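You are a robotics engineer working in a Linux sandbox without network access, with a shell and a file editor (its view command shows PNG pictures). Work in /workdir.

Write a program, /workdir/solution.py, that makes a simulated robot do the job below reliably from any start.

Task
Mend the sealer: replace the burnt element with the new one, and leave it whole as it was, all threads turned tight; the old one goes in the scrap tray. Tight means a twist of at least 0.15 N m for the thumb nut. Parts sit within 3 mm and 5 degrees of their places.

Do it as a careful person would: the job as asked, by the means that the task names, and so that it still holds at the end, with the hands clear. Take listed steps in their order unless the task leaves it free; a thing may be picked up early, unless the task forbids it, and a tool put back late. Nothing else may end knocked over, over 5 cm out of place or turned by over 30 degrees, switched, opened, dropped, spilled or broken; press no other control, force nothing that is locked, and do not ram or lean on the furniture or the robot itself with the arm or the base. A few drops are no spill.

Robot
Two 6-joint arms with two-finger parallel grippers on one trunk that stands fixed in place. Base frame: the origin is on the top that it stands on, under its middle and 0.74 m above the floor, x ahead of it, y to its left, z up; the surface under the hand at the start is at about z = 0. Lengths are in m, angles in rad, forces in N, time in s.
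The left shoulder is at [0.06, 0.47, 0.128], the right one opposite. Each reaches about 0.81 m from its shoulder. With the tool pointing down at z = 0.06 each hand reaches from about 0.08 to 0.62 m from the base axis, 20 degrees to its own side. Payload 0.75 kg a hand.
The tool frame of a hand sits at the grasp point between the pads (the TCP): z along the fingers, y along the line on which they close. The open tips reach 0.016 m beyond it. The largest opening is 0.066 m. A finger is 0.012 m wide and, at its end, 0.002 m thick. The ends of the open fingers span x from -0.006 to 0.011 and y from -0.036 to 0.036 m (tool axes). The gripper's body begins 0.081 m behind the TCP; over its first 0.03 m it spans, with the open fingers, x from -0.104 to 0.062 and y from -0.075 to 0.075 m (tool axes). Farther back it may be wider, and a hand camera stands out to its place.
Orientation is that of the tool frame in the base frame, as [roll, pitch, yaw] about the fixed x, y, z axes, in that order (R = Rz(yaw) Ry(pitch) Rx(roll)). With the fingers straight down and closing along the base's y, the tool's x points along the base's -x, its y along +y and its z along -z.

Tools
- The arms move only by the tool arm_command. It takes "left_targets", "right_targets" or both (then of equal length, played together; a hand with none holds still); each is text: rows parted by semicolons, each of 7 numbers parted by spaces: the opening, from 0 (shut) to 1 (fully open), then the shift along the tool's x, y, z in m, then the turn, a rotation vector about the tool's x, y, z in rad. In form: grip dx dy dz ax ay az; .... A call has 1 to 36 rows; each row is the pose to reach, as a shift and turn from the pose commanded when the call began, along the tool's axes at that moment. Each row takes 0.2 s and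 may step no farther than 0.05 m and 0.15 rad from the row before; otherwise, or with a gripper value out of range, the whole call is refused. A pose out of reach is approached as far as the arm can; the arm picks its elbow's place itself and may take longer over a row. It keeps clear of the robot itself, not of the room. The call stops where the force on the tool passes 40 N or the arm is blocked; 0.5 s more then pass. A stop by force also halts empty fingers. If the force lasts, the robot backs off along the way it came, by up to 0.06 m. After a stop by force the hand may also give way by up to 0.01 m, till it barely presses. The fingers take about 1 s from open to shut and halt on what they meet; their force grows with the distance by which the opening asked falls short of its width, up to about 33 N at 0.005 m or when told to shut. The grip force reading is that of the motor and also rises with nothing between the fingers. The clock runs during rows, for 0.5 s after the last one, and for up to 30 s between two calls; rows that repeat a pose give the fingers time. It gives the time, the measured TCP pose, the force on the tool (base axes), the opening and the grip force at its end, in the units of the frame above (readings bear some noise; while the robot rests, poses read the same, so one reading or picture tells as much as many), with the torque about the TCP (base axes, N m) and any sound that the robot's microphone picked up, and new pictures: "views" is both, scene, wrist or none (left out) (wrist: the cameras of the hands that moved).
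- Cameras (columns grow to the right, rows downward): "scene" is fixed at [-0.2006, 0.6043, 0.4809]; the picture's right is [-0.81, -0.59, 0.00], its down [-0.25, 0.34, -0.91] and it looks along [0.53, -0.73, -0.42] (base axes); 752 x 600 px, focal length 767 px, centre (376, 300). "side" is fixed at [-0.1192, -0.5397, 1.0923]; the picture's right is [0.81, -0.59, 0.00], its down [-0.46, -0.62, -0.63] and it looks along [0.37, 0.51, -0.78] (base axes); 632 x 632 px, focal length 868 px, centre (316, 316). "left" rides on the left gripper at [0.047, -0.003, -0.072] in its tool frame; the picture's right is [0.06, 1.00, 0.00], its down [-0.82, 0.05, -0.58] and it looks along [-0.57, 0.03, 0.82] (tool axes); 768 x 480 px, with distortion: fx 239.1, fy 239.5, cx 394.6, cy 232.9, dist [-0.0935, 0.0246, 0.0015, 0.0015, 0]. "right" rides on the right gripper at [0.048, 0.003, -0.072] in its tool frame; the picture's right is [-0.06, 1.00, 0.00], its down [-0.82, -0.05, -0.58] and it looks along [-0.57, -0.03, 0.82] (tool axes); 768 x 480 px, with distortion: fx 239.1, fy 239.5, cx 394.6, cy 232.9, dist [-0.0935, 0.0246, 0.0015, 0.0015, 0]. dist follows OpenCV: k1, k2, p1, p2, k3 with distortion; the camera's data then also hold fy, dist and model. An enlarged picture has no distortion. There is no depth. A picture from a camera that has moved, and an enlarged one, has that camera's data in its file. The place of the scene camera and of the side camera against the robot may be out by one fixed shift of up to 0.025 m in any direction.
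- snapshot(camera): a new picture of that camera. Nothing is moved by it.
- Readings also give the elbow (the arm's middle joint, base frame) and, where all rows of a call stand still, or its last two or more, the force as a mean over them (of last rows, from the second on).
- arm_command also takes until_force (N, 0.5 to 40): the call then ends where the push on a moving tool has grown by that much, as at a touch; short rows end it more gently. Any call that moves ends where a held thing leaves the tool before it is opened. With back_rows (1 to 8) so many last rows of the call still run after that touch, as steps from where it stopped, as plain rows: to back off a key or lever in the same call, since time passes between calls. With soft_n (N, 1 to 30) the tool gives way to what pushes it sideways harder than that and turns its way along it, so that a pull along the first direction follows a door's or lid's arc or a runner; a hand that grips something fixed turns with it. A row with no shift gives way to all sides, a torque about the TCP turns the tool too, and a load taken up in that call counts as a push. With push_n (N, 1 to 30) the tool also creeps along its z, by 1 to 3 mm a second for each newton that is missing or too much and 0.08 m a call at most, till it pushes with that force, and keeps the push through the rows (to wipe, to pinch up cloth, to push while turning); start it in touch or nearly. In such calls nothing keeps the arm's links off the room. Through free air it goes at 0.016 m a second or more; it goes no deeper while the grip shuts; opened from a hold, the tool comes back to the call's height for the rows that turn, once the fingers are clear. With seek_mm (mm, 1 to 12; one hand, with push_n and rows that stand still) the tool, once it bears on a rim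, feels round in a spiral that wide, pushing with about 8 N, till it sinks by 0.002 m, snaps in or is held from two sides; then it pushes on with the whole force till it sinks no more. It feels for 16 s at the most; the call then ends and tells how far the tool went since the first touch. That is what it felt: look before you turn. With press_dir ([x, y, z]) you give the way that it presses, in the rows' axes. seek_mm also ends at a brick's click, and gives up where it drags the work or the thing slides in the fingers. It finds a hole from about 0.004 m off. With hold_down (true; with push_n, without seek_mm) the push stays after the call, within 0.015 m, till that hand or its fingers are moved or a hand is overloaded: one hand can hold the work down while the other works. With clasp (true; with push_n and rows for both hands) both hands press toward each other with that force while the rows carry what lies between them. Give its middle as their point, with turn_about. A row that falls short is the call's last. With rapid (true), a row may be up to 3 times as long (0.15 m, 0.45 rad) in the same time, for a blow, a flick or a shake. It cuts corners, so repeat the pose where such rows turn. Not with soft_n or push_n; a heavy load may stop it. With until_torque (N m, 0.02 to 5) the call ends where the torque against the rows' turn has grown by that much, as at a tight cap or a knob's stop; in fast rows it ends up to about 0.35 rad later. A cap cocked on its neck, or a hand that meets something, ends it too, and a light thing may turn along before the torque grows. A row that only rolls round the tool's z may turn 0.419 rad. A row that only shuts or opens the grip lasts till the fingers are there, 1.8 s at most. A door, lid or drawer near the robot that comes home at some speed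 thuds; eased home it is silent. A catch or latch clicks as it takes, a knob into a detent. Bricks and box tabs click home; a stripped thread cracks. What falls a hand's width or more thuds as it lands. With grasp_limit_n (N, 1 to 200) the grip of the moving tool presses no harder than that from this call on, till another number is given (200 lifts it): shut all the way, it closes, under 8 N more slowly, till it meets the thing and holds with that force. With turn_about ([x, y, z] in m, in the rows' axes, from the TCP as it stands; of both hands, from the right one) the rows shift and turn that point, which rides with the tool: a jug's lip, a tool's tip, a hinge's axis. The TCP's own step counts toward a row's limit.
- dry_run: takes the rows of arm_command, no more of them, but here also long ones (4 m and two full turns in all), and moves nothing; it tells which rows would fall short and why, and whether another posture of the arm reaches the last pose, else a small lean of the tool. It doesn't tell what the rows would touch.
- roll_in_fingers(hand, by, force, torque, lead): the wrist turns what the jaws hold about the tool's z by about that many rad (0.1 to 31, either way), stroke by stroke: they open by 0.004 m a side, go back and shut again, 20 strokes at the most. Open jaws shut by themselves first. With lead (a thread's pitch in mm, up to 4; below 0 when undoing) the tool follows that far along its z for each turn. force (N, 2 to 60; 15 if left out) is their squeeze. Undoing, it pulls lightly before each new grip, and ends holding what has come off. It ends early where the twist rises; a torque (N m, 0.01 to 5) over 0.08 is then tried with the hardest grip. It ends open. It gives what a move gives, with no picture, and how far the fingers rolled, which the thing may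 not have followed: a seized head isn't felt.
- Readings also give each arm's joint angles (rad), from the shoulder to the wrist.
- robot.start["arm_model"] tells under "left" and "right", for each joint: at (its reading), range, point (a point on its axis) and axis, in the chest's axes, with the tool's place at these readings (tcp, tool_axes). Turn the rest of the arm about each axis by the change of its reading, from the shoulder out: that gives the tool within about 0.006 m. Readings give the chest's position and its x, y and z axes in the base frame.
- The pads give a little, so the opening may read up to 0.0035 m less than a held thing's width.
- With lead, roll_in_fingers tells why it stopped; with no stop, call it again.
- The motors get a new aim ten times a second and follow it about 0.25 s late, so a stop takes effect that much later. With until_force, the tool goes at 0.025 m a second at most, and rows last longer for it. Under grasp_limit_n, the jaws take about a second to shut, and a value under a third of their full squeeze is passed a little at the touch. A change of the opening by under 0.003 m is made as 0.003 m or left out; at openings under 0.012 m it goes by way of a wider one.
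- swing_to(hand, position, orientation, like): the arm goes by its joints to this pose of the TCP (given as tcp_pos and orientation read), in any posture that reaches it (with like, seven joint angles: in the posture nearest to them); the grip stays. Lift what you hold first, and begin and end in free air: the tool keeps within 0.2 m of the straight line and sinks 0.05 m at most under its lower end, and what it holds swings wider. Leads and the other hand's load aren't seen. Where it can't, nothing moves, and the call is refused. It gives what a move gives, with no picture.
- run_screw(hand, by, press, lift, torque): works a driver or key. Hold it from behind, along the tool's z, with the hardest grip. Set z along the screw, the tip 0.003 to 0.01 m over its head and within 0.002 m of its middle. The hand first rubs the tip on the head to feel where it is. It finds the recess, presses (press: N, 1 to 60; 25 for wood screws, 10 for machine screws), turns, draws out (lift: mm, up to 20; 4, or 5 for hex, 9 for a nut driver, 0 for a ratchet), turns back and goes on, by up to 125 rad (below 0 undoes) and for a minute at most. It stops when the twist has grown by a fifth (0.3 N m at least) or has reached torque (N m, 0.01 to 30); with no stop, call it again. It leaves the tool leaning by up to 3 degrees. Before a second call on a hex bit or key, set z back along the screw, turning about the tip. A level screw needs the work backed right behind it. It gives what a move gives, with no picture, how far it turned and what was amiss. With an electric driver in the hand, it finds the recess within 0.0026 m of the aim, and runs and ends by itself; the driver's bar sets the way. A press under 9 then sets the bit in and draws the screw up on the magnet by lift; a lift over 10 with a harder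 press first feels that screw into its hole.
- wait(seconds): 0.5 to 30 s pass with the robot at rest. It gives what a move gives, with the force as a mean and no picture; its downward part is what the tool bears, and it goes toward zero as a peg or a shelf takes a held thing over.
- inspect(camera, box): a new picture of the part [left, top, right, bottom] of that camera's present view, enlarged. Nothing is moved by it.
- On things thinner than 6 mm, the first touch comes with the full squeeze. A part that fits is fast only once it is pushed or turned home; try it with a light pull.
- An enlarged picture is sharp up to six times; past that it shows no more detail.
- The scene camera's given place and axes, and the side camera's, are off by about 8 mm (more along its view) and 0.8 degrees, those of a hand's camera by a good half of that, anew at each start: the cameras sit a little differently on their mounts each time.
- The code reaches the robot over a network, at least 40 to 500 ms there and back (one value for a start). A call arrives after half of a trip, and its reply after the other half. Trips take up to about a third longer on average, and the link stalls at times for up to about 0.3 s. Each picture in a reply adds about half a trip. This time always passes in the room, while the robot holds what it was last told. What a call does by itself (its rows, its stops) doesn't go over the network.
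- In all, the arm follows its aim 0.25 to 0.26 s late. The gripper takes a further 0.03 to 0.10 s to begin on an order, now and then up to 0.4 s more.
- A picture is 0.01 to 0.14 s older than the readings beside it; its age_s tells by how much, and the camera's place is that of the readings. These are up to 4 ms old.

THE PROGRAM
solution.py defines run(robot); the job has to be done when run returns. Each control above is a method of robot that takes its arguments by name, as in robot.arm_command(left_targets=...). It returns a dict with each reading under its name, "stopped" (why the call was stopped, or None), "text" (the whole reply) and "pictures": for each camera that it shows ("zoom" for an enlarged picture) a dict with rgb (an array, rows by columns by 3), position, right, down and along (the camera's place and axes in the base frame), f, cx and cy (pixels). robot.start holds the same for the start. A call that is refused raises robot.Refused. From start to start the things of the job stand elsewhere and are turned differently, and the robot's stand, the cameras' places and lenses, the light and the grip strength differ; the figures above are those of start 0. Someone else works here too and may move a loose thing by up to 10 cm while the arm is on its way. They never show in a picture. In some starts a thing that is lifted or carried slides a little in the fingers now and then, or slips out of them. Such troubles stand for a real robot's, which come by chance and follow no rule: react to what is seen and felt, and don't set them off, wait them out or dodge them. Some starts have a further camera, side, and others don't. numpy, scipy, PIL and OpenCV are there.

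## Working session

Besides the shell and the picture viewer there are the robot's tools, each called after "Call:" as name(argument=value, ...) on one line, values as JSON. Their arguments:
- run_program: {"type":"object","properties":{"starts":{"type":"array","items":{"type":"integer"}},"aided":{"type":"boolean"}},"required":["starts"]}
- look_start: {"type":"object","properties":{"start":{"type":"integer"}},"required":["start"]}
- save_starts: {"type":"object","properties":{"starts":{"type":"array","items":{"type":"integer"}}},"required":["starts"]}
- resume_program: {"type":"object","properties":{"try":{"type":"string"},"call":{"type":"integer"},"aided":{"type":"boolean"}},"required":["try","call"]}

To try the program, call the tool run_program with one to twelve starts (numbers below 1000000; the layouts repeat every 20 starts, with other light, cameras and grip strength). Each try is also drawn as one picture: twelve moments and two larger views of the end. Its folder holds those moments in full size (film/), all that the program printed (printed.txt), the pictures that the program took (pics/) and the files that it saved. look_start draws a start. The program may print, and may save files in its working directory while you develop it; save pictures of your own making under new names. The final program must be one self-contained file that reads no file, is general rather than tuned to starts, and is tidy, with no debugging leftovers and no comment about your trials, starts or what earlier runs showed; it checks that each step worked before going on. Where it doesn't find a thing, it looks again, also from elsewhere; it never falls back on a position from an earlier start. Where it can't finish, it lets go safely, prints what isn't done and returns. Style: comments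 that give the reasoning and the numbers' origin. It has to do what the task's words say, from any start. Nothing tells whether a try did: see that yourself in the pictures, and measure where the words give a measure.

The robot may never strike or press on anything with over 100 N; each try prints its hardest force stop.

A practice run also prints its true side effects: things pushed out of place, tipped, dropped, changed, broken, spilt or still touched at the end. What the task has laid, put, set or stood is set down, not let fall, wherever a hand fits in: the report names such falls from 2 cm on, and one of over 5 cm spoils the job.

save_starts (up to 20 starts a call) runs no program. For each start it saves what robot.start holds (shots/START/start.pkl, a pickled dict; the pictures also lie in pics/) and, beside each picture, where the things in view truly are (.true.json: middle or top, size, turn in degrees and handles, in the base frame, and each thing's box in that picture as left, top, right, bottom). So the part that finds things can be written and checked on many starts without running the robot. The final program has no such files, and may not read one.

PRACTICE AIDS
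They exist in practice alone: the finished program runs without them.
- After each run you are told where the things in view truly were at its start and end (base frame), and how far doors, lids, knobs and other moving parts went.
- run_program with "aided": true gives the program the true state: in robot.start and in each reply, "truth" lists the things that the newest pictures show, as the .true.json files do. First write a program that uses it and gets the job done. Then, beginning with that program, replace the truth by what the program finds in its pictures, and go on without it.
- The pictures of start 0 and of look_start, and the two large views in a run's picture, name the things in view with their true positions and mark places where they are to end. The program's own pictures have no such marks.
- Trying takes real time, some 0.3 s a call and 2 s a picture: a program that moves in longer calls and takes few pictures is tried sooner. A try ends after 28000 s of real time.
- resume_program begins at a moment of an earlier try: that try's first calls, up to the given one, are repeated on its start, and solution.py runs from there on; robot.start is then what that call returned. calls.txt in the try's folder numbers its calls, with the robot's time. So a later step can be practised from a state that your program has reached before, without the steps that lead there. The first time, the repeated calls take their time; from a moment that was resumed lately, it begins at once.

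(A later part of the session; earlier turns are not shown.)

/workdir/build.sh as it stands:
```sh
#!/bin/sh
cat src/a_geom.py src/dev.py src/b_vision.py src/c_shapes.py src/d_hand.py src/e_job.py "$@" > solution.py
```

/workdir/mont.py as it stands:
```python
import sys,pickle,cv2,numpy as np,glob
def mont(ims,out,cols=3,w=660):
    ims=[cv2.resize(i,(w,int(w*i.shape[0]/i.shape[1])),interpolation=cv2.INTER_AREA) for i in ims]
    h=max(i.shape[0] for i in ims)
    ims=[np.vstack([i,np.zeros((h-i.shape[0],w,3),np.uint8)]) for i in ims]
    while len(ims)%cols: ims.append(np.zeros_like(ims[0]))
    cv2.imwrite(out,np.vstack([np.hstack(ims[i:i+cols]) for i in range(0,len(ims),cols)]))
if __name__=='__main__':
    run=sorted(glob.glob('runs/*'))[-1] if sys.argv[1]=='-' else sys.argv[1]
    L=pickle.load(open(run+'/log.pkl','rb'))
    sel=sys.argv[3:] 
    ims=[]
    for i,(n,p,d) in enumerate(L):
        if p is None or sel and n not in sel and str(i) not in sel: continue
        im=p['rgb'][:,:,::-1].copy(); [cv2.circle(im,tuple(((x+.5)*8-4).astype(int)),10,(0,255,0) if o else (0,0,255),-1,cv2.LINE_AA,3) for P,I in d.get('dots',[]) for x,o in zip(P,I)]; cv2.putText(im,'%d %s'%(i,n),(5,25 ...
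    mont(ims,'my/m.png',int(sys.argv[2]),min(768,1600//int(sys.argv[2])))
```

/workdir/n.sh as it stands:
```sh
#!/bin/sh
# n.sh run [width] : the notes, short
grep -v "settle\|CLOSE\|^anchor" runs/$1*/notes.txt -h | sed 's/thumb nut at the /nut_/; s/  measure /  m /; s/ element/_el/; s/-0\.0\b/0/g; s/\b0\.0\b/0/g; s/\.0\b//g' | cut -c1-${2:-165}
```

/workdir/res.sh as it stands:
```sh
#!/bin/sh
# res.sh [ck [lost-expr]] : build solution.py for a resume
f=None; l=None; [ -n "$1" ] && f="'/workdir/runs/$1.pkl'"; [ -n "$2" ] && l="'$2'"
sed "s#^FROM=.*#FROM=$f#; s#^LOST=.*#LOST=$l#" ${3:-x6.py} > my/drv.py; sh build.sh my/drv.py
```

Call:
resume_program(try="026_start7", call=342, aided=true)

```text
start 7: the program ran to its end; ended at 941 s after 259 calls; force stops 0; side effects: none; picture: runs/033_start7/film.png
truly, at the start (base frame, m): new element middle [0.465, -0.102, 0.021], turned -89.0 degrees; element cover middle [0.278, -0.065, 0.067], turned -90.0 degrees; thumb nut middle [0.263, 0.005, 0.07], turned -90.0 degrees; thumb nut middle [0.263, -0.135, 0.07], turned -90.0 degrees; burnt element middle [0.297, -0.065, 0.069], turned -90.0 degrees; scrap top [0.327, 0.175, 0.004], turned -90.0 degrees; spare sealer arm middle [0.297, -0.35, 0.25], turned to 125.0 degrees (shut 0.0, open 125.0); spare sealer middle [0.291, -0.09, 0.056], turned -90.0 degrees; scrap tray middle [0.327, 0.175, 0.013], turned -90.0 degrees; element rest middle [0.465, -0.102, 0.008], turned -89.0 degrees; leaflet middle [0.648, 0.002, 0.133], turned -91.0 degrees; bottle cap middle [0.237, 0.405, 0.011], turned 90.0 degrees; refill bottle middle [0.327, 0.465, 0.07], turned -168.0 degrees; refill bottle middle [0.412, 0.465, 0.07], turned -121.0 degrees
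truly, at the end (base frame, m): new element middle [0.297, -0.066, 0.069], turned -90.0 degrees; element cover middle [0.279, -0.064, 0.067], turned -90.0 degrees; thumb nut middle [0.263, 0.005, 0.07], turned 149.0 degrees; thumb nut middle [0.263, -0.135, 0.07], turned 145.0 degrees; burnt element middle [0.329, 0.177, 0.009], turned 0.0 degrees; scrap top [0.327, 0.175, 0.004], turned -90.0 degrees; spare sealer arm middle [0.297, -0.35, 0.25], turned to 125.0 degrees (shut 0.0, open 125.0); spare sealer middle [0.291, -0.09, 0.056], turned -90.0 degrees; bottle cap middle [0.237, 0.405, 0.011], turned 90.0 degrees; scrap tray middle [0.327, 0.175, 0.013], turned -90.0 degrees; refill bottle middle [0.327, 0.465, 0.07], turned -168.0 degrees; bottle cap middle [0.237, 0.465, 0.011], turned 90.0 degrees; refill bottle middle [0.412, 0.465, 0.07], turned -121.0 degrees; bottle cap middle [0.237, 0.525, 0.011], turned 90.0 degrees; refill bottle middle [0.327, 0.55, 0.07], turned 98.0 degrees; element rest middle [0.466, -0.102, 0.008], turned -89.0 degrees
truly, parts that move: spare sealer arm turns from 0 (shut) to 125 (open) degrees: 125 at the start, 125 to 125 on the way, 125 at the end
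DONE
```

```bash
cd /workdir; ./n.sh 033 150 | grep -v "^look\|nut in tool\|roll" | head -60
```

```text
sealer 0.86 305 [-0.1 -0.8 -0.4][0 0 0.1]
===== screw the nut_front back on pic 1
  find nut_front [18] 1.00 96 [-168 -140.4 18.2][0 0 -0.6]  TRUE [-168 -140] top 18 yaw -32 tilt 0
grasp right (2, 0, 1) [14 25.9]
  m nut_front 1.00 96 [-168.2 -140.5 18.1][0 0 -1.4]  moved [-0.1 0.3 0.4]  TRUE [-168 -140] top 18 yaw -32 tilt 0
  m nut_front 1.00 96 [-168.3 -140.6 18][0 0 -1.7]  moved [-0.1 -0.1 0]  TRUE [-168 -140] top 18 yaw -32 tilt 0
  m nut_front 0.95 91 [-168.3 -140.7 18.1][0 0 -1.7]  moved [0 0 0.2]  TRUE [-168 -140] top 18 yaw -32 tilt 0
  grasp off by [-0.7 -0.8 0.1][0.7 0.5 0.3]
  gap [23.1]
  m nut_front 1.00 64 [-169 -138.8 46.3][-0.5 -0.5 141.6]  moved [0.4 -0.1 -0.1] held [-0.4 -0.2 -0.1][-0.1 -0.2 -6.2] TRUE [-168 -138] top 47 yaw -41
  m nut_front 0.95 61 [-34.3 70.3 133.1][0.1 -0.1 69.3]  moved [0 0.1 -0.2] held [-0.3 -0.1 -0.3][0.1 -0.1 -5.6] TRUE [-34 71] top 133 yaw 247 tilt 0
  m cover 0.94 79 [-0.8 -0.7 77.1][0 -0.1 0]  moved [-0.3 -0.5 0.2]  TRUE [-19 0] top 77 yaw 0 tilt 0
  m nut_front 0.95 61 [-33.8 70.2 133.2][0.2 0 69.9]  moved [0 0 0] held [-0.3 -0.1 -0.2][0.1 -0.1 -5.1] TRUE [-34 71] top 133 yaw 247 tilt 0
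  m nut_front 0.84 54 [-34.5 69.9 97.7][0.3 -0.7 68.4]  moved [0 0.1 -0.2] held [-0.2 -0.1 -0.4][0.1 0 -6.3] TRUE [-34 70] top 98 yaw 247 tilt 1
  m nut_front 0.84 53 [-34.1 70.5 96.8][0.1 -0.9 70.3]  moved [0 0 0] held [-0.2 -0.1 -0.4][0.1 0 -5.7] TRUE [-34 71] top 97 yaw 248 tilt 1
  aim [-0.2 0 0][-0.3 -0.2 70.3] hover [6.8]
  m nut_front 1.00 64 [-34.2 69.6 85.5][-0.5 0.1 70.3]  moved [0 -0.2 0.2] held [-0.5 -0.2 -0.3][0.1 -0.2 -5.7] TRUE [-34 70] top 85 yaw 248 tilt 0
  mounted [0] [ -4.8 -12.5  -0.1]
  stroke twist 0.07 idle 0.03
  m nut_front 0.99 95 [-34 70 85.6][0 -0.1 68.6]  moved [-0.1 -0.4 0.1]  TRUE [-34 70] top 84 yaw 69 tilt 0
  stroke twist 0.06 idle 0.03
  m nut_front 0.99 95 [-34 70 84.4][0 -0.1 84]  moved [-0.3 0 -1.3]  TRUE [-34 70] top 84 yaw 114 tilt 0
  stroke twist 0.08 idle 0.03
  m nut_front 0.98 94 [-34 70 83.6][0 -0.1 99]  moved [0.2 0.2 -0.8]  TRUE [-34 70] top 83 yaw 159 tilt 0
  stroke twist 0.05 idle 0.03
  m nut_front 1.00 96 [-34 70 82.6][0 0 113.8]  moved [0 0.1 -1]  TRUE [-34 70] top 82 yaw 204 tilt 0
  stroke twist 0.07 idle 0.03
  m nut_front 1.00 96 [-34 70 81.9][0 0 128.9]  moved [-0.1 -0.3 -0.7]  TRUE [-34 70] top 81 yaw 249 tilt 0
  stroke twist 0.07 idle 0.03
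  m nut_front 1.00 96 [-34 70 81.4][0.1 0 143.4]  moved [0.1 0.2 -0.5]  TRUE [-34 70] top 80 yaw -66 tilt 0
  m nut_front 0.97 91 [-34 70 80.4][0 0 145.6]  moved [-0.1 -0.1 -1]  TRUE [-34 70] top 79 yaw -33 tilt 0
twists [0.04 0.02 0.06 0.07 0.05 0.14 0.21 0.25 0.28]
  m nut_front 1.00 96 [-34 70 79.5][0 0 148.6]  moved [-0.2 -0.4 -0.7]  TRUE [-34 70] top 79 yaw 239 tilt 0
  m cover 1.00 74 [0.8 0.6 77.2][0.1 0 -0.1]  moved [1.6 1.3 0.2]  TRUE [-18 1] top 77 yaw 0 tilt 0
  m nut_front 1.00 96 [-34 70 79.3][0 0 149]  moved [0 0 -0.1]  TRUE [-34 70] top 79 yaw 239 tilt 0
CHECKPOINT 9 call 488
===== screw the nut_hinge back on pic 20
grasp right (3, 0, 1.5) [13.5 25.1]
  m nut_hinge 1.00 96 [-118 -144 18.1][0 0 67.8]  moved [0 0.4 0.6]  TRUE [-118 -143] top 18 yaw -23 tilt 0
  m nut_hinge 1.00 96 [-117.9 -144.2 18.2][0 0 67.3]  moved [0.2 -0.1 0.3]  TRUE [-118 -143] top 18 yaw -23 tilt 0
  m nut_hinge 0.96 92 [-117.9 -144.2 18][0 0 67.1]  moved [0.1 0.1 -0.1]  TRUE [-118 -143] top 18 yaw -23 tilt 0
  grasp off by [-0.6 0.1 0.1][0.8 0.8 0]
  gap [23.1]
  m nut_hinge 0.98 63 [-119 -142 46.4][-0.6 -1.3 151.8]  moved [0 0.1 0] held [0 -0.1 0][0 0 -5.2] TRUE [-119 -141] top 47 yaw -32 tilt 2
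  m nut_hinge 1.00 64 [-34.1 -69.6 132.3][-0.1 0 68.8]  moved [0 0.2 -0.3] held [0.2 -0.1 -0.3][0.1 0.2 -6.3] TRUE [-34 -69] top 132 yaw 246 tilt 0
  m nut_hinge 0.95 61 [-34.2 -70.3 96.2][0.5 -0.9 68.9]  moved [0 0 0] held [0.2 -0.1 -0.3][0.1 0.1 -6.2] TRUE [-34 -70] top 96 yaw 246 tilt 1
  m nut_hinge 0.95 61 [-33.8 -69.5 96][0.5 -1.3 69.9]  moved [0 0 0] held [0.2 0 -0.3][0 0.1 -6.1] TRUE [-33 -69] top 96 yaw 247 tilt 1
  aim [0 0 0][0.1 -0.4 69.9] hover [6]
  m nut_hinge 1.00 64 [-34.4 -70.3 85.4][-0.1 0 69.2]  moved [0 -0.1 0.1] held [0 -0.1 -0.2][0 0 -6.8] TRUE [-34 -70] top 85 yaw 247 tilt 0
  mounted [-0.1] [-3.4 -6.   3.1]
  stroke twist 0.09 idle 0.03
  m nut_hinge 0.98 94 [-34 -70 85.3][0.1 -0.2 59.3]  moved [0.3 -0.3 -0.1]  TRUE [-34 -70] top 84 yaw 59 tilt 0
  stroke twist 0.04 idle 0.03
  m nut_hinge 1.00 96 [-34 -70 84.4][0.1 -0.1 75.2]  moved [-0.1 0.2 -0.8]  TRUE [-34 -70] top 84 yaw 105 tilt 0
  stroke twist -0.01 idle 0.03
  m nut_hinge 1.00 96 [-34 -70 83.6][0.2 0 62.7]  moved [0 0.1 -0.8]  TRUE [-34 -70] top 83 yaw 153 tilt 0
  stroke twist 0.06 idle 0.03
  m nut_hinge 1.00 96 [-34 -70 82.6][0.1 0 45.2]  moved [0.1 -0.3 -0.9]  TRUE [-34 -70] top 82 yaw 195 tilt 0
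  stroke twist 0.03 idle 0.03
  m nut_hinge 0.98 94 [-34 -70 81.8][0 0.1 32.5]  moved [0 0.1 -0.9]  TRUE [-34 -70] top 81 yaw 242 tilt 0
```

```bash
cd /workdir; ./res.sh; cp -r src src_033
```

```text
(no output)
```

Call:
run_program(starts=[2,4,9,10], aided=true)

```text
start 2: the program ran to its end; ended at 640 s after 398 calls; force stops 0; side effects: none; picture: runs/034_start2/film.png
truly, at the start (base frame, m): new element middle [0.41, -0.1, 0.021], turned -89.0 degrees; element cover middle [0.278, -0.065, 0.067], turned -90.0 degrees; thumb nut middle [0.263, 0.005, 0.07], turned -90.0 degrees; thumb nut middle [0.263, -0.135, 0.07], turned -90.0 degrees; burnt element middle [0.297, -0.065, 0.069], turned -90.0 degrees; scrap top [0.327, 0.175, 0.004], turned -90.0 degrees; spare sealer arm middle [0.297, -0.35, 0.25], turned to 125.0 degrees (shut 0.0, open 125.0); spare sealer middle [0.291, -0.09, 0.056], turned -90.0 degrees; scrap tray middle [0.327, 0.175, 0.013], turned -90.0 degrees; element rest middle [0.41, -0.1, 0.008], turned -89.0 degrees; leaflet middle [0.567, -0.13, 0.133], turned -88.0 degrees; bottle cap middle [0.237, 0.405, 0.011], turned 90.0 degrees; refill bottle middle [0.327, 0.465, 0.07], turned -168.0 degrees; refill bottle middle [0.412, 0.465, 0.07], turned -121.0 degrees
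truly, at the end (base frame, m): new element middle [0.302, -0.064, 0.069], turned -92.0 degrees; element cover middle [0.192, -0.07, 0.009], turned -92.0 degrees; thumb nut middle [0.127, -0.204, 0.009], turned -114.0 degrees; thumb nut middle [0.179, -0.206, 0.009], turned -156.0 degrees; burnt element middle [0.328, 0.18, 0.009], turned 1.0 degrees; scrap top [0.327, 0.178, 0.004], turned -90.0 degrees; spare sealer arm middle [0.294, -0.349, 0.25], turned to 125.0 degrees (shut 0.0, open 125.0); spare sealer middle [0.296, -0.089, 0.056], turned -92.0 degrees; bottle cap middle [0.237, 0.405, 0.011], turned 90.0 degrees; scrap tray middle [0.327, 0.178, 0.013], turned -90.0 degrees; refill bottle middle [0.327, 0.465, 0.07], turned -168.0 degrees; bottle cap middle [0.237, 0.465, 0.011], turned 90.0 degrees; element rest middle [0.41, -0.1, 0.008], turned -89.0 degrees; bottle cap middle [0.237, 0.525, 0.011], turned 90.0 degrees; refill bottle middle [0.412, 0.465, 0.07], turned -121.0 degrees; refill bottle middle [0.327, 0.55, 0.07], turned 98.0 degrees
truly, parts that move: spare sealer arm turns from 0 (shut) to 125 (open) degrees: 125 at the start, 125 to 125 on the way, 125 at the end
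SETBACK put the cover back : the cover lies otherwise than it seemed call 269
SETBACK put the cover back : the fingers missed the cover call 306
SETBACK put the cover back : the sealer is not where it was call 341
SETBACK put the cover back : the sealer is not where it was call 349
SETBACK put the cover back : the sealer is not where it was call 357
SETBACK put the cover back : the sealer is not where it was call 365
SETBACK put the cover back : the sealer is not where it was call 373
SETBACK put the cover back : the sealer is not where it was call 381
NOT DONE put the cover back

start 4: the program ran to its end; ended at 893 s after 517 calls; force stops 0; side effects: none; picture: runs/034_start4/film.png
truly, at the start (base frame, m): new element middle [0.418, -0.107, 0.021], turned -97.0 degrees; element cover middle [0.278, -0.065, 0.067], turned -90.0 degrees; thumb nut middle [0.263, 0.005, 0.07], turned -90.0 degrees; thumb nut middle [0.263, -0.135, 0.07], turned -90.0 degrees; burnt element middle [0.297, -0.065, 0.069], turned -90.0 degrees; scrap top [0.327, 0.175, 0.004], turned -90.0 degrees; spare sealer arm middle [0.297, -0.348, 0.251], turned to 124.4 degrees (shut 0.0, open 125.0); scrap tray middle [0.327, 0.175, 0.013], turned -90.0 degrees; spare sealer middle [0.291, -0.09, 0.056], turned -90.0 degrees; element rest middle [0.418, -0.107, 0.008], turned -97.0 degrees; leaflet middle [0.573, -0.133, 0.133], turned -93.0 degrees; bottle cap middle [0.237, 0.405, 0.011], turned 90.0 degrees; refill bottle middle [0.327, 0.465, 0.07], turned -168.0 degrees; refill bottle middle [0.412, 0.465, 0.07], turned -121.0 degrees
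truly, at the end (base frame, m): new element middle [0.297, -0.066, 0.069], turned -90.0 degrees; element cover middle [0.279, -0.064, 0.067], turned -90.0 degrees; thumb nut middle [0.263, 0.005, 0.07], turned -52.0 degrees; thumb nut middle [0.263, -0.135, 0.07], turned -167.0 degrees; burnt element middle [0.327, 0.169, 0.009], turned 1.0 degrees; scrap top [0.327, 0.168, 0.004], turned -89.0 degrees; spare sealer arm middle [0.297, -0.35, 0.25], turned to 125.0 degrees (shut 0.0, open 125.0); spare sealer middle [0.291, -0.09, 0.056], turned -90.0 degrees; bottle cap middle [0.237, 0.405, 0.011], turned 90.0 degrees; scrap tray middle [0.327, 0.168, 0.013], turned -89.0 degrees; refill bottle middle [0.327, 0.465, 0.07], turned -168.0 degrees; bottle cap middle [0.237, 0.465, 0.011], turned 90.0 degrees; element rest middle [0.418, -0.107, 0.008], turned -97.0 degrees; refill bottle middle [0.412, 0.465, 0.07], turned -121.0 degrees; bottle cap middle [0.237, 0.525, 0.011], turned 90.0 degrees; refill bottle middle [0.327, 0.55, 0.07], turned 98.0 degrees
truly, parts that move: spare sealer arm turns from 0 (shut) to 125 (open) degrees: 124.4 at the start, 124.4 to 125 on the way, 125 at the end
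SETBACK screw the thumb nut at the front back on : the thumb nut at the front is not where it was call 303
SETBACK screw the thumb nut at the hinge back on : the thumb nut at the hinge is not where it was call 422
DONE

start 9: the program ran to its end; ended at 929 s after 540 calls; force stops 0; side effects: none; picture: runs/034_start9/film.png
truly, at the start (base frame, m): new element middle [0.372, -0.149, 0.021], turned -84.0 degrees; element cover middle [0.228, -0.065, 0.067], turned -90.0 degrees; thumb nut middle [0.213, 0.005, 0.07], turned -90.0 degrees; thumb nut middle [0.213, -0.135, 0.07], turned -90.0 degrees; burnt element middle [0.247, -0.065, 0.069], turned -90.0 degrees; scrap top [0.277, 0.175, 0.004], turned -90.0 degrees; spare sealer arm middle [0.247, -0.35, 0.25], turned to 125.0 degrees (shut 0.0, open 125.0); spare sealer middle [0.241, -0.09, 0.056], turned -90.0 degrees; element rest middle [0.372, -0.149, 0.008], turned -84.0 degrees; scrap tray middle [0.277, 0.175, 0.013], turned -90.0 degrees; leaflet middle [0.531, -0.06, 0.133], turned -94.0 degrees; refill bottle middle [0.362, 0.465, 0.07], turned -121.0 degrees; bottle cap middle [0.187, 0.405, 0.011], turned 90.0 degrees; refill bottle middle [0.277, 0.465, 0.07], turned -168.0 degrees
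truly, at the end (base frame, m): new element middle [0.248, -0.064, 0.069], turned -90.0 degrees; element cover middle [0.229, -0.064, 0.067], turned -90.0 degrees; thumb nut middle [0.213, 0.005, 0.07], turned 129.0 degrees; thumb nut middle [0.213, -0.135, 0.07], turned 93.0 degrees; burnt element middle [0.277, 0.169, 0.009], turned 0.0 degrees; scrap top [0.277, 0.167, 0.004], turned -90.0 degrees; spare sealer arm middle [0.247, -0.35, 0.25], turned to 125.0 degrees (shut 0.0, open 125.0); spare sealer middle [0.241, -0.09, 0.056], turned -90.0 degrees; bottle cap middle [0.187, 0.405, 0.011], turned 90.0 degrees; scrap tray middle [0.277, 0.167, 0.013], turned -90.0 degrees; refill bottle middle [0.277, 0.465, 0.07], turned -168.0 degrees; bottle cap middle [0.187, 0.465, 0.011], turned 90.0 degrees; element rest middle [0.372, -0.149, 0.008], turned -84.0 degrees; refill bottle middle [0.362, 0.465, 0.07], turned -121.0 degrees; bottle cap middle [0.187, 0.525, 0.011], turned 90.0 degrees; refill bottle middle [0.277, 0.55, 0.07], turned 98.0 degrees
truly, parts that move: spare sealer arm turns from 0 (shut) to 125 (open) degrees: 125 at the start, 125 to 125 on the way, 125 at the end
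SETBACK put the burnt element in the scrap tray : the sealer cannot be seen call 230
DONE

start 10: the program ran to its end; ended at 853 s after 539 calls; force stops 0; side effects: none; picture: runs/034_start10/film.png
truly, at the start (base frame, m): new element middle [0.423, -0.024, 0.021], turned -77.0 degrees; element cover middle [0.278, -0.065, 0.067], turned -90.0 degrees; thumb nut middle [0.263, 0.005, 0.07], turned -90.0 degrees; thumb nut middle [0.263, -0.135, 0.07], turned -90.0 degrees; burnt element middle [0.297, -0.065, 0.069], turned -90.0 degrees; scrap top [0.327, 0.175, 0.004], turned -90.0 degrees; spare sealer arm middle [0.297, -0.35, 0.25], turned to 125.0 degrees (shut 0.0, open 125.0); spare sealer middle [0.291, -0.09, 0.056], turned -90.0 degrees; scrap tray middle [0.327, 0.175, 0.013], turned -90.0 degrees; element rest middle [0.423, -0.024, 0.008], turned -77.0 degrees; leaflet middle [0.577, -0.009, 0.133], turned -90.0 degrees; bottle cap middle [0.237, 0.405, 0.011], turned 90.0 degrees; refill bottle middle [0.327, 0.465, 0.07], turned -168.0 degrees
truly, at the end (base frame, m): new element middle [0.297, -0.065, 0.069], turned -90.0 degrees; element cover middle [0.279, -0.065, 0.067], turned -90.0 degrees; thumb nut middle [0.263, 0.005, 0.07], turned 156.0 degrees; thumb nut middle [0.263, -0.135, 0.07], turned 132.0 degrees; burnt element middle [0.328, 0.169, 0.009], turned -1.0 degrees; scrap top [0.328, 0.167, 0.004], turned -90.0 degrees; spare sealer arm middle [0.297, -0.35, 0.25], turned to 125.0 degrees (shut 0.0, open 125.0); spare sealer middle [0.291, -0.09, 0.056], turned -90.0 degrees; bottle cap middle [0.237, 0.405, 0.011], turned 90.0 degrees; scrap tray middle [0.328, 0.167, 0.013], turned -90.0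 degrees; refill bottle middle [0.327, 0.465, 0.07], turned -168.0 degrees; bottle cap middle [0.237, 0.465, 0.011], turned 90.0 degrees; refill bottle middle [0.412, 0.465, 0.07], turned -121.0 degrees; bottle cap middle [0.237, 0.525, 0.011], turned 90.0 degrees; refill bottle middle [0.327, 0.55, 0.07], turned 98.0 degrees; element rest middle [0.423, -0.024, 0.008], turned -77.0 degrees
truly, parts that move: spare sealer arm turns from 0 (shut) to 125 (open) degrees: 125 at the start, 125 to 125 on the way, 125 at the end
DONE
```

```bash
cd /workdir; ./n.sh 034_start2 160 | awk '/put the cover back/{f=1} f' | head -60; ./n.sh 034_start2 160 | grep -n "cover" | sed -n 1,25p
```

```text
===== put the cover back pic 63
grasp right (1, 0, 0) [-1.5 -1.5]
look 63 r 0.98 40 moved [-0.6 0.6 -0.7] [-110.8 -20 66.3][0.2 0] gap 39.9 
    flat 0.83 167 level 0.83 167 fallen 0.83 168
  m cover 0.83 167 [-96.4 36.1 18.6][0 0 0.4]  moved [13 36.3 -0.3]  TRUE [-104 65] top 19 yaw 1 tilt 0
SETBACK the cover lies otherwise than it seemed call 269
sealer 0.90 107 [-0.3 0.3 -0.3][-0.1 0.1 -0.3]
look 65 r 0.89 106 moved [-0.1 0 0.2] [-18.8 -40.3 184.7][0 0.1] gap 65.9 
grasp right (1, 0, 0) [-7.5 -4.5]
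look 66 r 0.96 23 moved [0 0 0] [-96.7 15.7 65.1][0.1 0] gap 39.9 
  m cover 0.85 173 [-86.1 64.8 18.9][0.1 0 1.3]  moved [10.5 29.5 0.4]  TRUE [-104 65] top 19 yaw 1 tilt 0
look 67 r 1.00 13 moved [0 0 0] [-88.7 45 47][-0.3 0.4] gap 39.2 
  m cover 0.90 148 [-86.2 64.8 19][0 0.1 1.4]  moved [-0.3 -0.1 0]  TRUE [-104 65] top 19 yaw 1 tilt 0
look 68 r 1.00 12 moved [0 0 0] [-94.1 44.7 36.8][-1.2 -1] gap 38.7 
  m cover 0.85 138 [-86.2 64.8 19.1][0 0.1 1.5]  moved [0 0 0.2]  TRUE [-104 65] top 19 yaw 1 tilt 0
  grasp off by [-5.8 7.5 -14.5][-0.8 0 0]
  gap [0]
SETBACK the fingers missed the cover call 306
sealer 0.98 116 [4.1 -0.6 -0.3][-0.1 0 -1]
look 70 r 0.98 116 moved [0.2 -0.1 0.1] [-13.7 -43 177.9][0.2 -0.9] gap 65.6 SEALER AT (0.294, -0.089, -91, 0)
grasp right (1, 0, 0) [-10.4 -4.4]
look 71 r 0.89 24 moved [0 0 0] [-80.6 43.8 64][0.2 -0.1] gap 39.1 
  m cover 0.95 154 [-88.5 66.7 18.9][0.1 0 3.3]  moved [-2.8 2 -0.4]  TRUE [-106.6 65.3] top 19 yaw 3 tilt 0
look 72 r 0.92 11 moved [0 0 0] [-88.7 47.3 46.9][-0.4 0.6] gap 38.4 
  m cover 0.91 147 [-88.8 66.5 19.1][0 0.1 3.4]  moved [-0.3 -0.2 0.2]  TRUE [-106.6 65.3] top 19 yaw 3 tilt 0
look 73 r 1.00 11 moved [0 0 0] [-95 45.4 32.8][-0.3 -1.7] gap 37.7 
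  m cover 0.86 140 [-89.9 66.7 19.1][0 0 3]  moved [-1.3 0.2 0.2]  TRUE [-107.6 65.2] top 19 yaw 3 tilt 0
  grasp off by [-4.6 8 -1.1][0.6 1.2 -0.4]
  gap [24.1]
look 74 r 0.00 0 moved [0 0 0] [-87.4 42.5 29.8][0.3 -3.8] gap 24.1 SEALER AT (0.295, -0.089, -92, 0)
  m cover 0.95 116 [-88.7 59.7 27.7][-2.5 0.8 4.2]  moved [0.4 -2.5 2.2] held [0.2 -2.7 2.1][1.3 0.8 -0.6] TRUE [-108.9 56.5] top 32 yaw 5 tilt 2
look 75 r 0.00 0 moved [0 0 0] [15.2 -27.8 120.3][0.8 -3] gap 24.2 SEALER AT (0.296, -0.089, -92, 0)
SETBACK the sealer is not where it was call 341
sealer 1.00 119 [2.2 -1.2 -0.2][-0.3 0 -0.6]
look 77 r 1.00 118 moved [-0.6 -1.1 0] [-8.3 -47.3 172.9][0 -1.6] gap 24.2 
look 78 r 0.00 0 moved [0 0 0] [15.4 -24.7 122.6][1.2 -2.5] gap 24.1 
SETBACK the sealer is not where it was call 349
sealer 1.00 120 [-0.5 0.1 0][-0.1 0 0]
look 80 r 1.00 120 moved [-0.2 -0.2 0] [-5.2 -47.9 172.8][0 -1.6] gap 24.1 
look 81 r 0.00 0 moved [0 0 0] [15.9 -25 123][1.3 -2.6] gap 24.1 
SETBACK the sealer is not where it was call 357
sealer 1.00 120 [-0.2 -0.5 0.1][-0.1 0.1 -0.1]
look 83 r 1.00 120 moved [-0.2 -0.3 -0.1] [-5 -47 173][0 -1.6] gap 24.1 
look 84 r 0.00 0 moved [0 0 0] [15.9 -25.7 121.6][0.9 -3] gap 24.1 
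SETBACK the sealer is not where it was call 365
sealer 1.00 119 [0.2 0.2 0][0.1 0 0]
look 86 r 1.00 119 moved [0.1 0.1 0] [-6 -48.1 173.8][0 -1.7] gap 24.1 
look 87 r 0.00 0 moved [0 0 0] [15 -25.2 121.7][1.2 -2.9] gap 24.1 
SETBACK the sealer is not where it was call 373
sealer 1.00 120 [-0.1 -0.1 0.1][0 0 0]
look 89 r 1.00 120 moved [-0.3 -0.2 0.4] [-5.4 -47.9 173.2][-0.1 -1.6] gap 24.1 
look 90 r 0.00 0 moved [0 0 0] [15.6 -24.8 122.7][1.1 -2.8] gap 24.1 
SETBACK the sealer is not where it was call 381
sealer 0.99 120 [-0.3 -0.1 0.5][0 0 0]
look 92 r 1.00 120 moved [-0.1 0 -0.5] [-5.6 -48.3 173][0 -1.8] gap 24.1 
look 93 r 1.00 60 moved [0.2 -0.1 -0.6] [-94.7 -22.6 119.8][1 -2.7] gap 24.1 
  m cover 0.90 108 [-94.6 -3.4 113.1][-10.2 -0.9 0]  moved [0 1.9 -5] held [0.1 -0.6 -2.8][-7.5 0.1 -0.2] TRUE [-112.7 -5.7] top 131 yaw 0 tilt 10
look 94 r 0.83 25 moved [0 0 0] [-97.1 -27.3 45.2][0.9 6.1] gap 24.1 
  m cover 0.95 114 [-97.1 -7.5 41.5][-1.3 -0.8 -0.1]  moved [0 -0.2 0] held [0 -0.8 -2.8][-7.4 0.2 -0.2] TRUE [-114.7 -7.8] top 44 yaw 0 tilt 1
  set down [18.8 -9 -0.6][-1.2 -0.5 -0.3] [-8.4  0.   1.4]
10:  m cover 1.00 181 [-0.1 0 77.3][0 0 0.1]  moved [-0.1 0 0.4]  TRUE [-19 0] top 77 yaw 0 tilt 0
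132:===== take off the cover pic 36
135:  m cover 0.96 162 [-0.1 -0.1 77][-0.1 0.1 0]  moved [0 0 -0.3]  TRUE [-18 -1] top 77 yaw 0 tilt 0
137:  m cover 0.97 153 [-0.1 -0.2 76.9][-0.2 0.1 0]  moved [0 -0.1 -0.1]  TRUE [-18 -1] top 77 yaw 0 tilt 0
139:  m cover 0.94 147 [-0.1 -0.2 77][-0.1 0.1 0]  moved [0 0 0.1]  TRUE [-18 -1] top 77 yaw 0 tilt 0
143:  m cover 1.00 123 [1.1 0.9 103.5][1 -0.9 0.1]  moved [-0.2 0 -0.2] held [-0.2 0 -0.2][-0.4 0.1 0.4] TRUE [-18 0] top 106 yaw 0 tilt 2
145:  m cover 0.94 116 [-111.4 0.7 127.3][0 -0.1 -0.2]  moved [0 0.2 0.1] held [-0.1 0.2 -0.2][-0.6 -0.1 0.4] TRUE [-130 1] top 128 yaw 0 tilt 0
147:  m cover 0.95 116 [-109.7 0.2 48.8][0 -0.1 -0.4]  moved [0 -0.1 0] held [-0.1 0.1 -0.1][-0.5 0 0.3] TRUE [-128 0] top 49 yaw 0 tilt 0
150:  m cover 0.92 164 [-109.3 -0.3 18.7][0 0 -0.2]  moved [0.2 0.2 0.6]  TRUE [-128 0] top 19 yaw 0 tilt 0
208:===== put the cover back pic 63
212:  m cover 0.83 167 [-96.4 36.1 18.6][0 0 0.4]  moved [13 36.3 -0.3]  TRUE [-104 65] top 19 yaw 1 tilt 0
213:SETBACK the cover lies otherwise than it seemed call 269
218:  m cover 0.85 173 [-86.1 64.8 18.9][0.1 0 1.3]  moved [10.5 29.5 0.4]  TRUE [-104 65] top 19 yaw 1 tilt 0
220:  m cover 0.90 148 [-86.2 64.8 19][0 0.1 1.4]  moved [-0.3 -0.1 0]  TRUE [-104 65] top 19 yaw 1 tilt 0
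222:  m cover 0.85 138 [-86.2 64.8 19.1][0 0.1 1.5]  moved [0 0 0.2]  TRUE [-104 65] top 19 yaw 1 tilt 0
225:SETBACK the fingers missed the cover call 306
230:  m cover 0.95 154 [-88.5 66.7 18.9][0.1 0 3.3]  moved [-2.8 2 -0.4]  TRUE [-106.6 65.3] top 19 yaw 3 tilt 0
232:  m cover 0.91 147 [-88.8 66.5 19.1][0 0.1 3.4]  moved [-0.3 -0.2 0.2]  TRUE [-106.6 65.3] top 19 yaw 3 tilt 0
234:  m cover 0.86 140 [-89.9 66.7 19.1][0 0 3]  moved [-1.3 0.2 0.2]  TRUE [-107.6 65.2] top 19 yaw 3 tilt 0
238:  m cover 0.95 116 [-88.7 59.7 27.7][-2.5 0.8 4.2]  moved [0.4 -2.5 2.2] held [0.2 -2.7 2.1][1.3 0.8 -0.6] TRUE [-108.9 56.5] top 32 yaw 5 tilt 2
264:  m cover 0.90 108 [-94.6 -3.4 113.1][-10.2 -0.9 0]  moved [0 1.9 -5] held [0.1 -0.6 -2.8][-7.5 0.1 -0.2] TRUE [-112.7 -5.7] top 131 yaw 0 tilt 10
266:  m cover 0.95 114 [-97.1 -7.5 41.5][-1.3 -0.8 -0.1]  moved [0 -0.2 0] held [0 -0.8 -2.8][-7.4 0.2 -0.2] TRUE [-114.7 -7.8] top 44 yaw 0 tilt 1
269:  m cover 0.93 161 [-91.4 -9.8 18.6][-0.1 0 -0.8]  moved [6.5 -1.4 -0.6]  TRUE [-110.6 -9.6] top 19 yaw 0 tilt 0
```

```bash
cd /workdir; python mont.py runs/034_start2 3 66 68 74 75 77 78; ./n.sh 034_start4 150 | grep -B4 -A9 "SETBACK"; ./n.sh 034_start9 150 | grep -B12 -A6 "SETBACK"; grep -h "^grasp " runs/034*/notes.txt | tr '\n' ';'
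```

```text
  m nut_front 0.86 83 [-165.9 -142.7 18.2][0 0 69.7]  moved [0.3 0.1 0.3]  TRUE [-167 -141] top 18 yaw -21 tilt 0
look 74 r 0.00 0 moved [0 0 0] [-165.5 -146.2 21.4][0.1 0.2] gap 43.2 
    flat 0.20 14 level 0.40 29 fallen 0.53 63
  MISS nut_front 0.57 55 [-166.2 -143.2 17.9][0 0 69.5]  moved [-0.2 -0.5 -0.3]  TRUE [-167 -141] top 18 yaw -21 tilt 0
SETBACK the nut_front is not where it was call 303
sealer 0.86 302 [-0.5 -0.8 -1.4][0 0 0.3]
look 76 r 0.85 299 moved [0 -0.1 1.3] [-18.4 -39.1 187.2][0.1 0.1] gap 66 
look 77 r 0.73 151 moved [-0.7 -0.5 0.4] [-161.4 -101.1 149][-0.1 -0.1] gap 66 
  find nut_front [18] 1.00 96 [-167.3 -141.4 18.2][0 0 1.9]  TRUE [-167 -141] top 18 yaw -21 tilt 0
grasp right (-2, 0, 1) [13 18]
look 78 r 0.61 72 moved [-0.2 0.3 0.1] [-166.5 -141.9 65.7][0 -0.1] gap 42.2 
  m nut_front 1.00 96 [-167.1 -141.1 18.2][0 0 4.8]  moved [0.1 0.3 0.2]  TRUE [-167 -141] top 18 yaw -21 tilt 0
look 79 r 0.41 82 moved [0 0 0] [-167.6 -143.6 42.2][0.1 -0.4] gap 42.2 
  m nut_front 1.00 96 [-166.9 -141.3 18.2][0 0 7.2]  moved [0.1 -0.2 0.3]  TRUE [-167 -141] top 18 yaw -21 tilt 0
--
grasp right (2, 0, 1) [14 17.5]
look 96 r 0.77 53 moved [-0.1 0 0] [-119 -146 65][0 -0.3] gap 42.2 
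    flat 0.00 0 level 0.00 0 fallen 0.00 0
  MISS nut_hinge 0.00 0 [-119.4 -143.1 18][0 0 80]  moved [0 0 0]  TRUE [-172 -82] top 18 yaw -69 tilt 0
SETBACK the nut_hinge is not where it was call 422
sealer 0.89 277 [-0.5 0 -0.3][0.3 0 0.1]
look 98 r 0.91 283 moved [0.2 0.6 0.3] [-19.1 -40 185][0 -0.1] gap 66 
look 99 r 0.80 132 moved [-0.9 -0.4 0] [-161 -103 149.6][-0.2 0] gap 66 
  find nut_hinge [18] 1.00 96 [-172.4 -82.1 18][0 0 -1.2]  TRUE [-172 -82] top 18 yaw -69 tilt 0
grasp right (0, 0, 0) [15 41.3]
look 100 r 0.59 24 moved [0 0 0] [-171.5 -82.6 65.2][0.1 -0.1] gap 42.2 
  m nut_hinge 1.00 96 [-172.3 -82.6 18.3][0 0 -4.3]  moved [0.2 -0.2 0.7]  TRUE [-172 -82] top 18 yaw -69 tilt 0
look 101 r 0.25 5 moved [0 0 0] [-172.1 -85.2 42.6][-0.2 -0.3] gap 42.2 
  m nut_hinge 1.00 96 [-172.2 -82.9 18][0 0 -7.1]  moved [0.1 -0.3 -0.2]  TRUE [-172 -82] top 18 yaw -69 tilt 0
  m cover 0.94 122 [-109.5 0.7 125][-0.2 -0.1 -0.5]  moved [0 0.1 0] held [0.1 0.8 0.5][-0.1 0 -0.1] TRUE [-128 1] top 125 yaw 0 tilt 0
look 41 r 1.00 18 moved [0 0 0] [-110.2 -20.7 49.8][0 0] gap 24.1 
  m cover 0.95 125 [-110.2 0 47.4][0 0 0]  moved [0 -0.1 0] held [0.1 0.8 0.5][-0.1 0 -0.1] TRUE [-129 0] top 48 yaw 0 tilt 0
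  set down [-0.1 -0.2 -0.3][-0.4 0.1 0.1] [-0.2  5.  15.3]
look 42 r 1.00 63 moved [0.3 0 0.3] [-109.7 -22.9 107.5][0 0] gap 40 
  m cover 0.93 185 [-110 0.2 18.6][0 0 0]  moved [0.4 0.6 0.1]  TRUE [-128 0] top 19 yaw 0 tilt 0
CHECKPOINT 5 call 221
===== put the burnt_el in the scrap tray pic 43
sealer 0.84 90 [21.3 -23.3 -7][1 -0.7 5.3]
sealer 0.92 82 [19.6 -17.7 1.5][0 0 5.4]
sealer 0.38 30 [-4.5 -35.4 -8.9][0.4 -0.2 13.5]
sealer 1.00 79 [17.1 -38.6 -1][0.2 0 5.5]
SETBACK the sealer cannot be seen call 230
sealer 0.82 91 [21.3 -23.3 -6.8][1 -0.9 5.3]
look 44 l 0.90 100 moved [5.7 2.7 6] [-23.2 128.5 191.3][-1.8 -1] gap 66 
look 45 l 0.97 220 moved [-8.6 3.7 0.8] [12.2 222.1 180.3][-0.5 0.4] gap 66 
  find scrap tray [25] 1.00 110 [30.4 240.3 27.8][-0.4 -0.8 90]  TRUE [30 240] top 25 yaw 0 tilt 0
grasp left (-1, 0, 0) [15 24.3]
look 46 l 0.99 128 moved [5.9 0.2 -0.7] [5.8 40 125.5][0 0.3] gap 30 
grasp right (1, 0.0, 0) [12.9 12.9];grasp left (-1, 0.0, 0.0) [15.0 24.3];grasp left (-1, 0.0, 0.0) [14.0 19.4];grasp right (1, 0.0, 0) [-1.6 -0.6];grasp right (3, 0.0, 1.5) [13.5 27.2];grasp right (2, 0.0, 1.0) [14.0 15.7];grasp right (1, 0.0, 0) [12.8 12.8];grasp left (-1, 0.0, 0.0) [15.0 24.3];grasp right (-1, 0.08726646259971647, 1.0) [12.7 14.7];grasp right (1, 0.0, 0) [-1.5 -1.5];grasp right (1, 0.0, 0) [-7.5 -4.5];grasp right (1, 0.0, 0) [-10.4 -4.4];grasp right (1, 0.0, 0) [12.9 12.9];grasp left (-1, 0.0, 0.0) [15.0 24.3];grasp right (1, 0.08726646259971647, 1.0) [14.0 15.3];grasp right (1, 0.0, 0) [-2.0 -2.0];grasp right (3, 0.0, 1.5) [13.5 23.8];grasp right (-2, 0.0, 1.0) [13.0 18.0];grasp right (2, 0.0, 1.0) [14.0 17.5];grasp right (0, 0.0, 0.0) [15.0 41.3];grasp right (1, 0.0, 0) [12.9 12.9];grasp left (-1, 0.0, 0.0) [15.0 24.3];grasp right (-1, 0.08726646259971647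, 1.0) [13.0 17.4];grasp right (1, 0.0, 0) [-1.3 -1.3];grasp right (2, 0.0, 1.0) [14.0 17.5];grasp right (3, 0.0, 1.5) [13.5 25.0];
```

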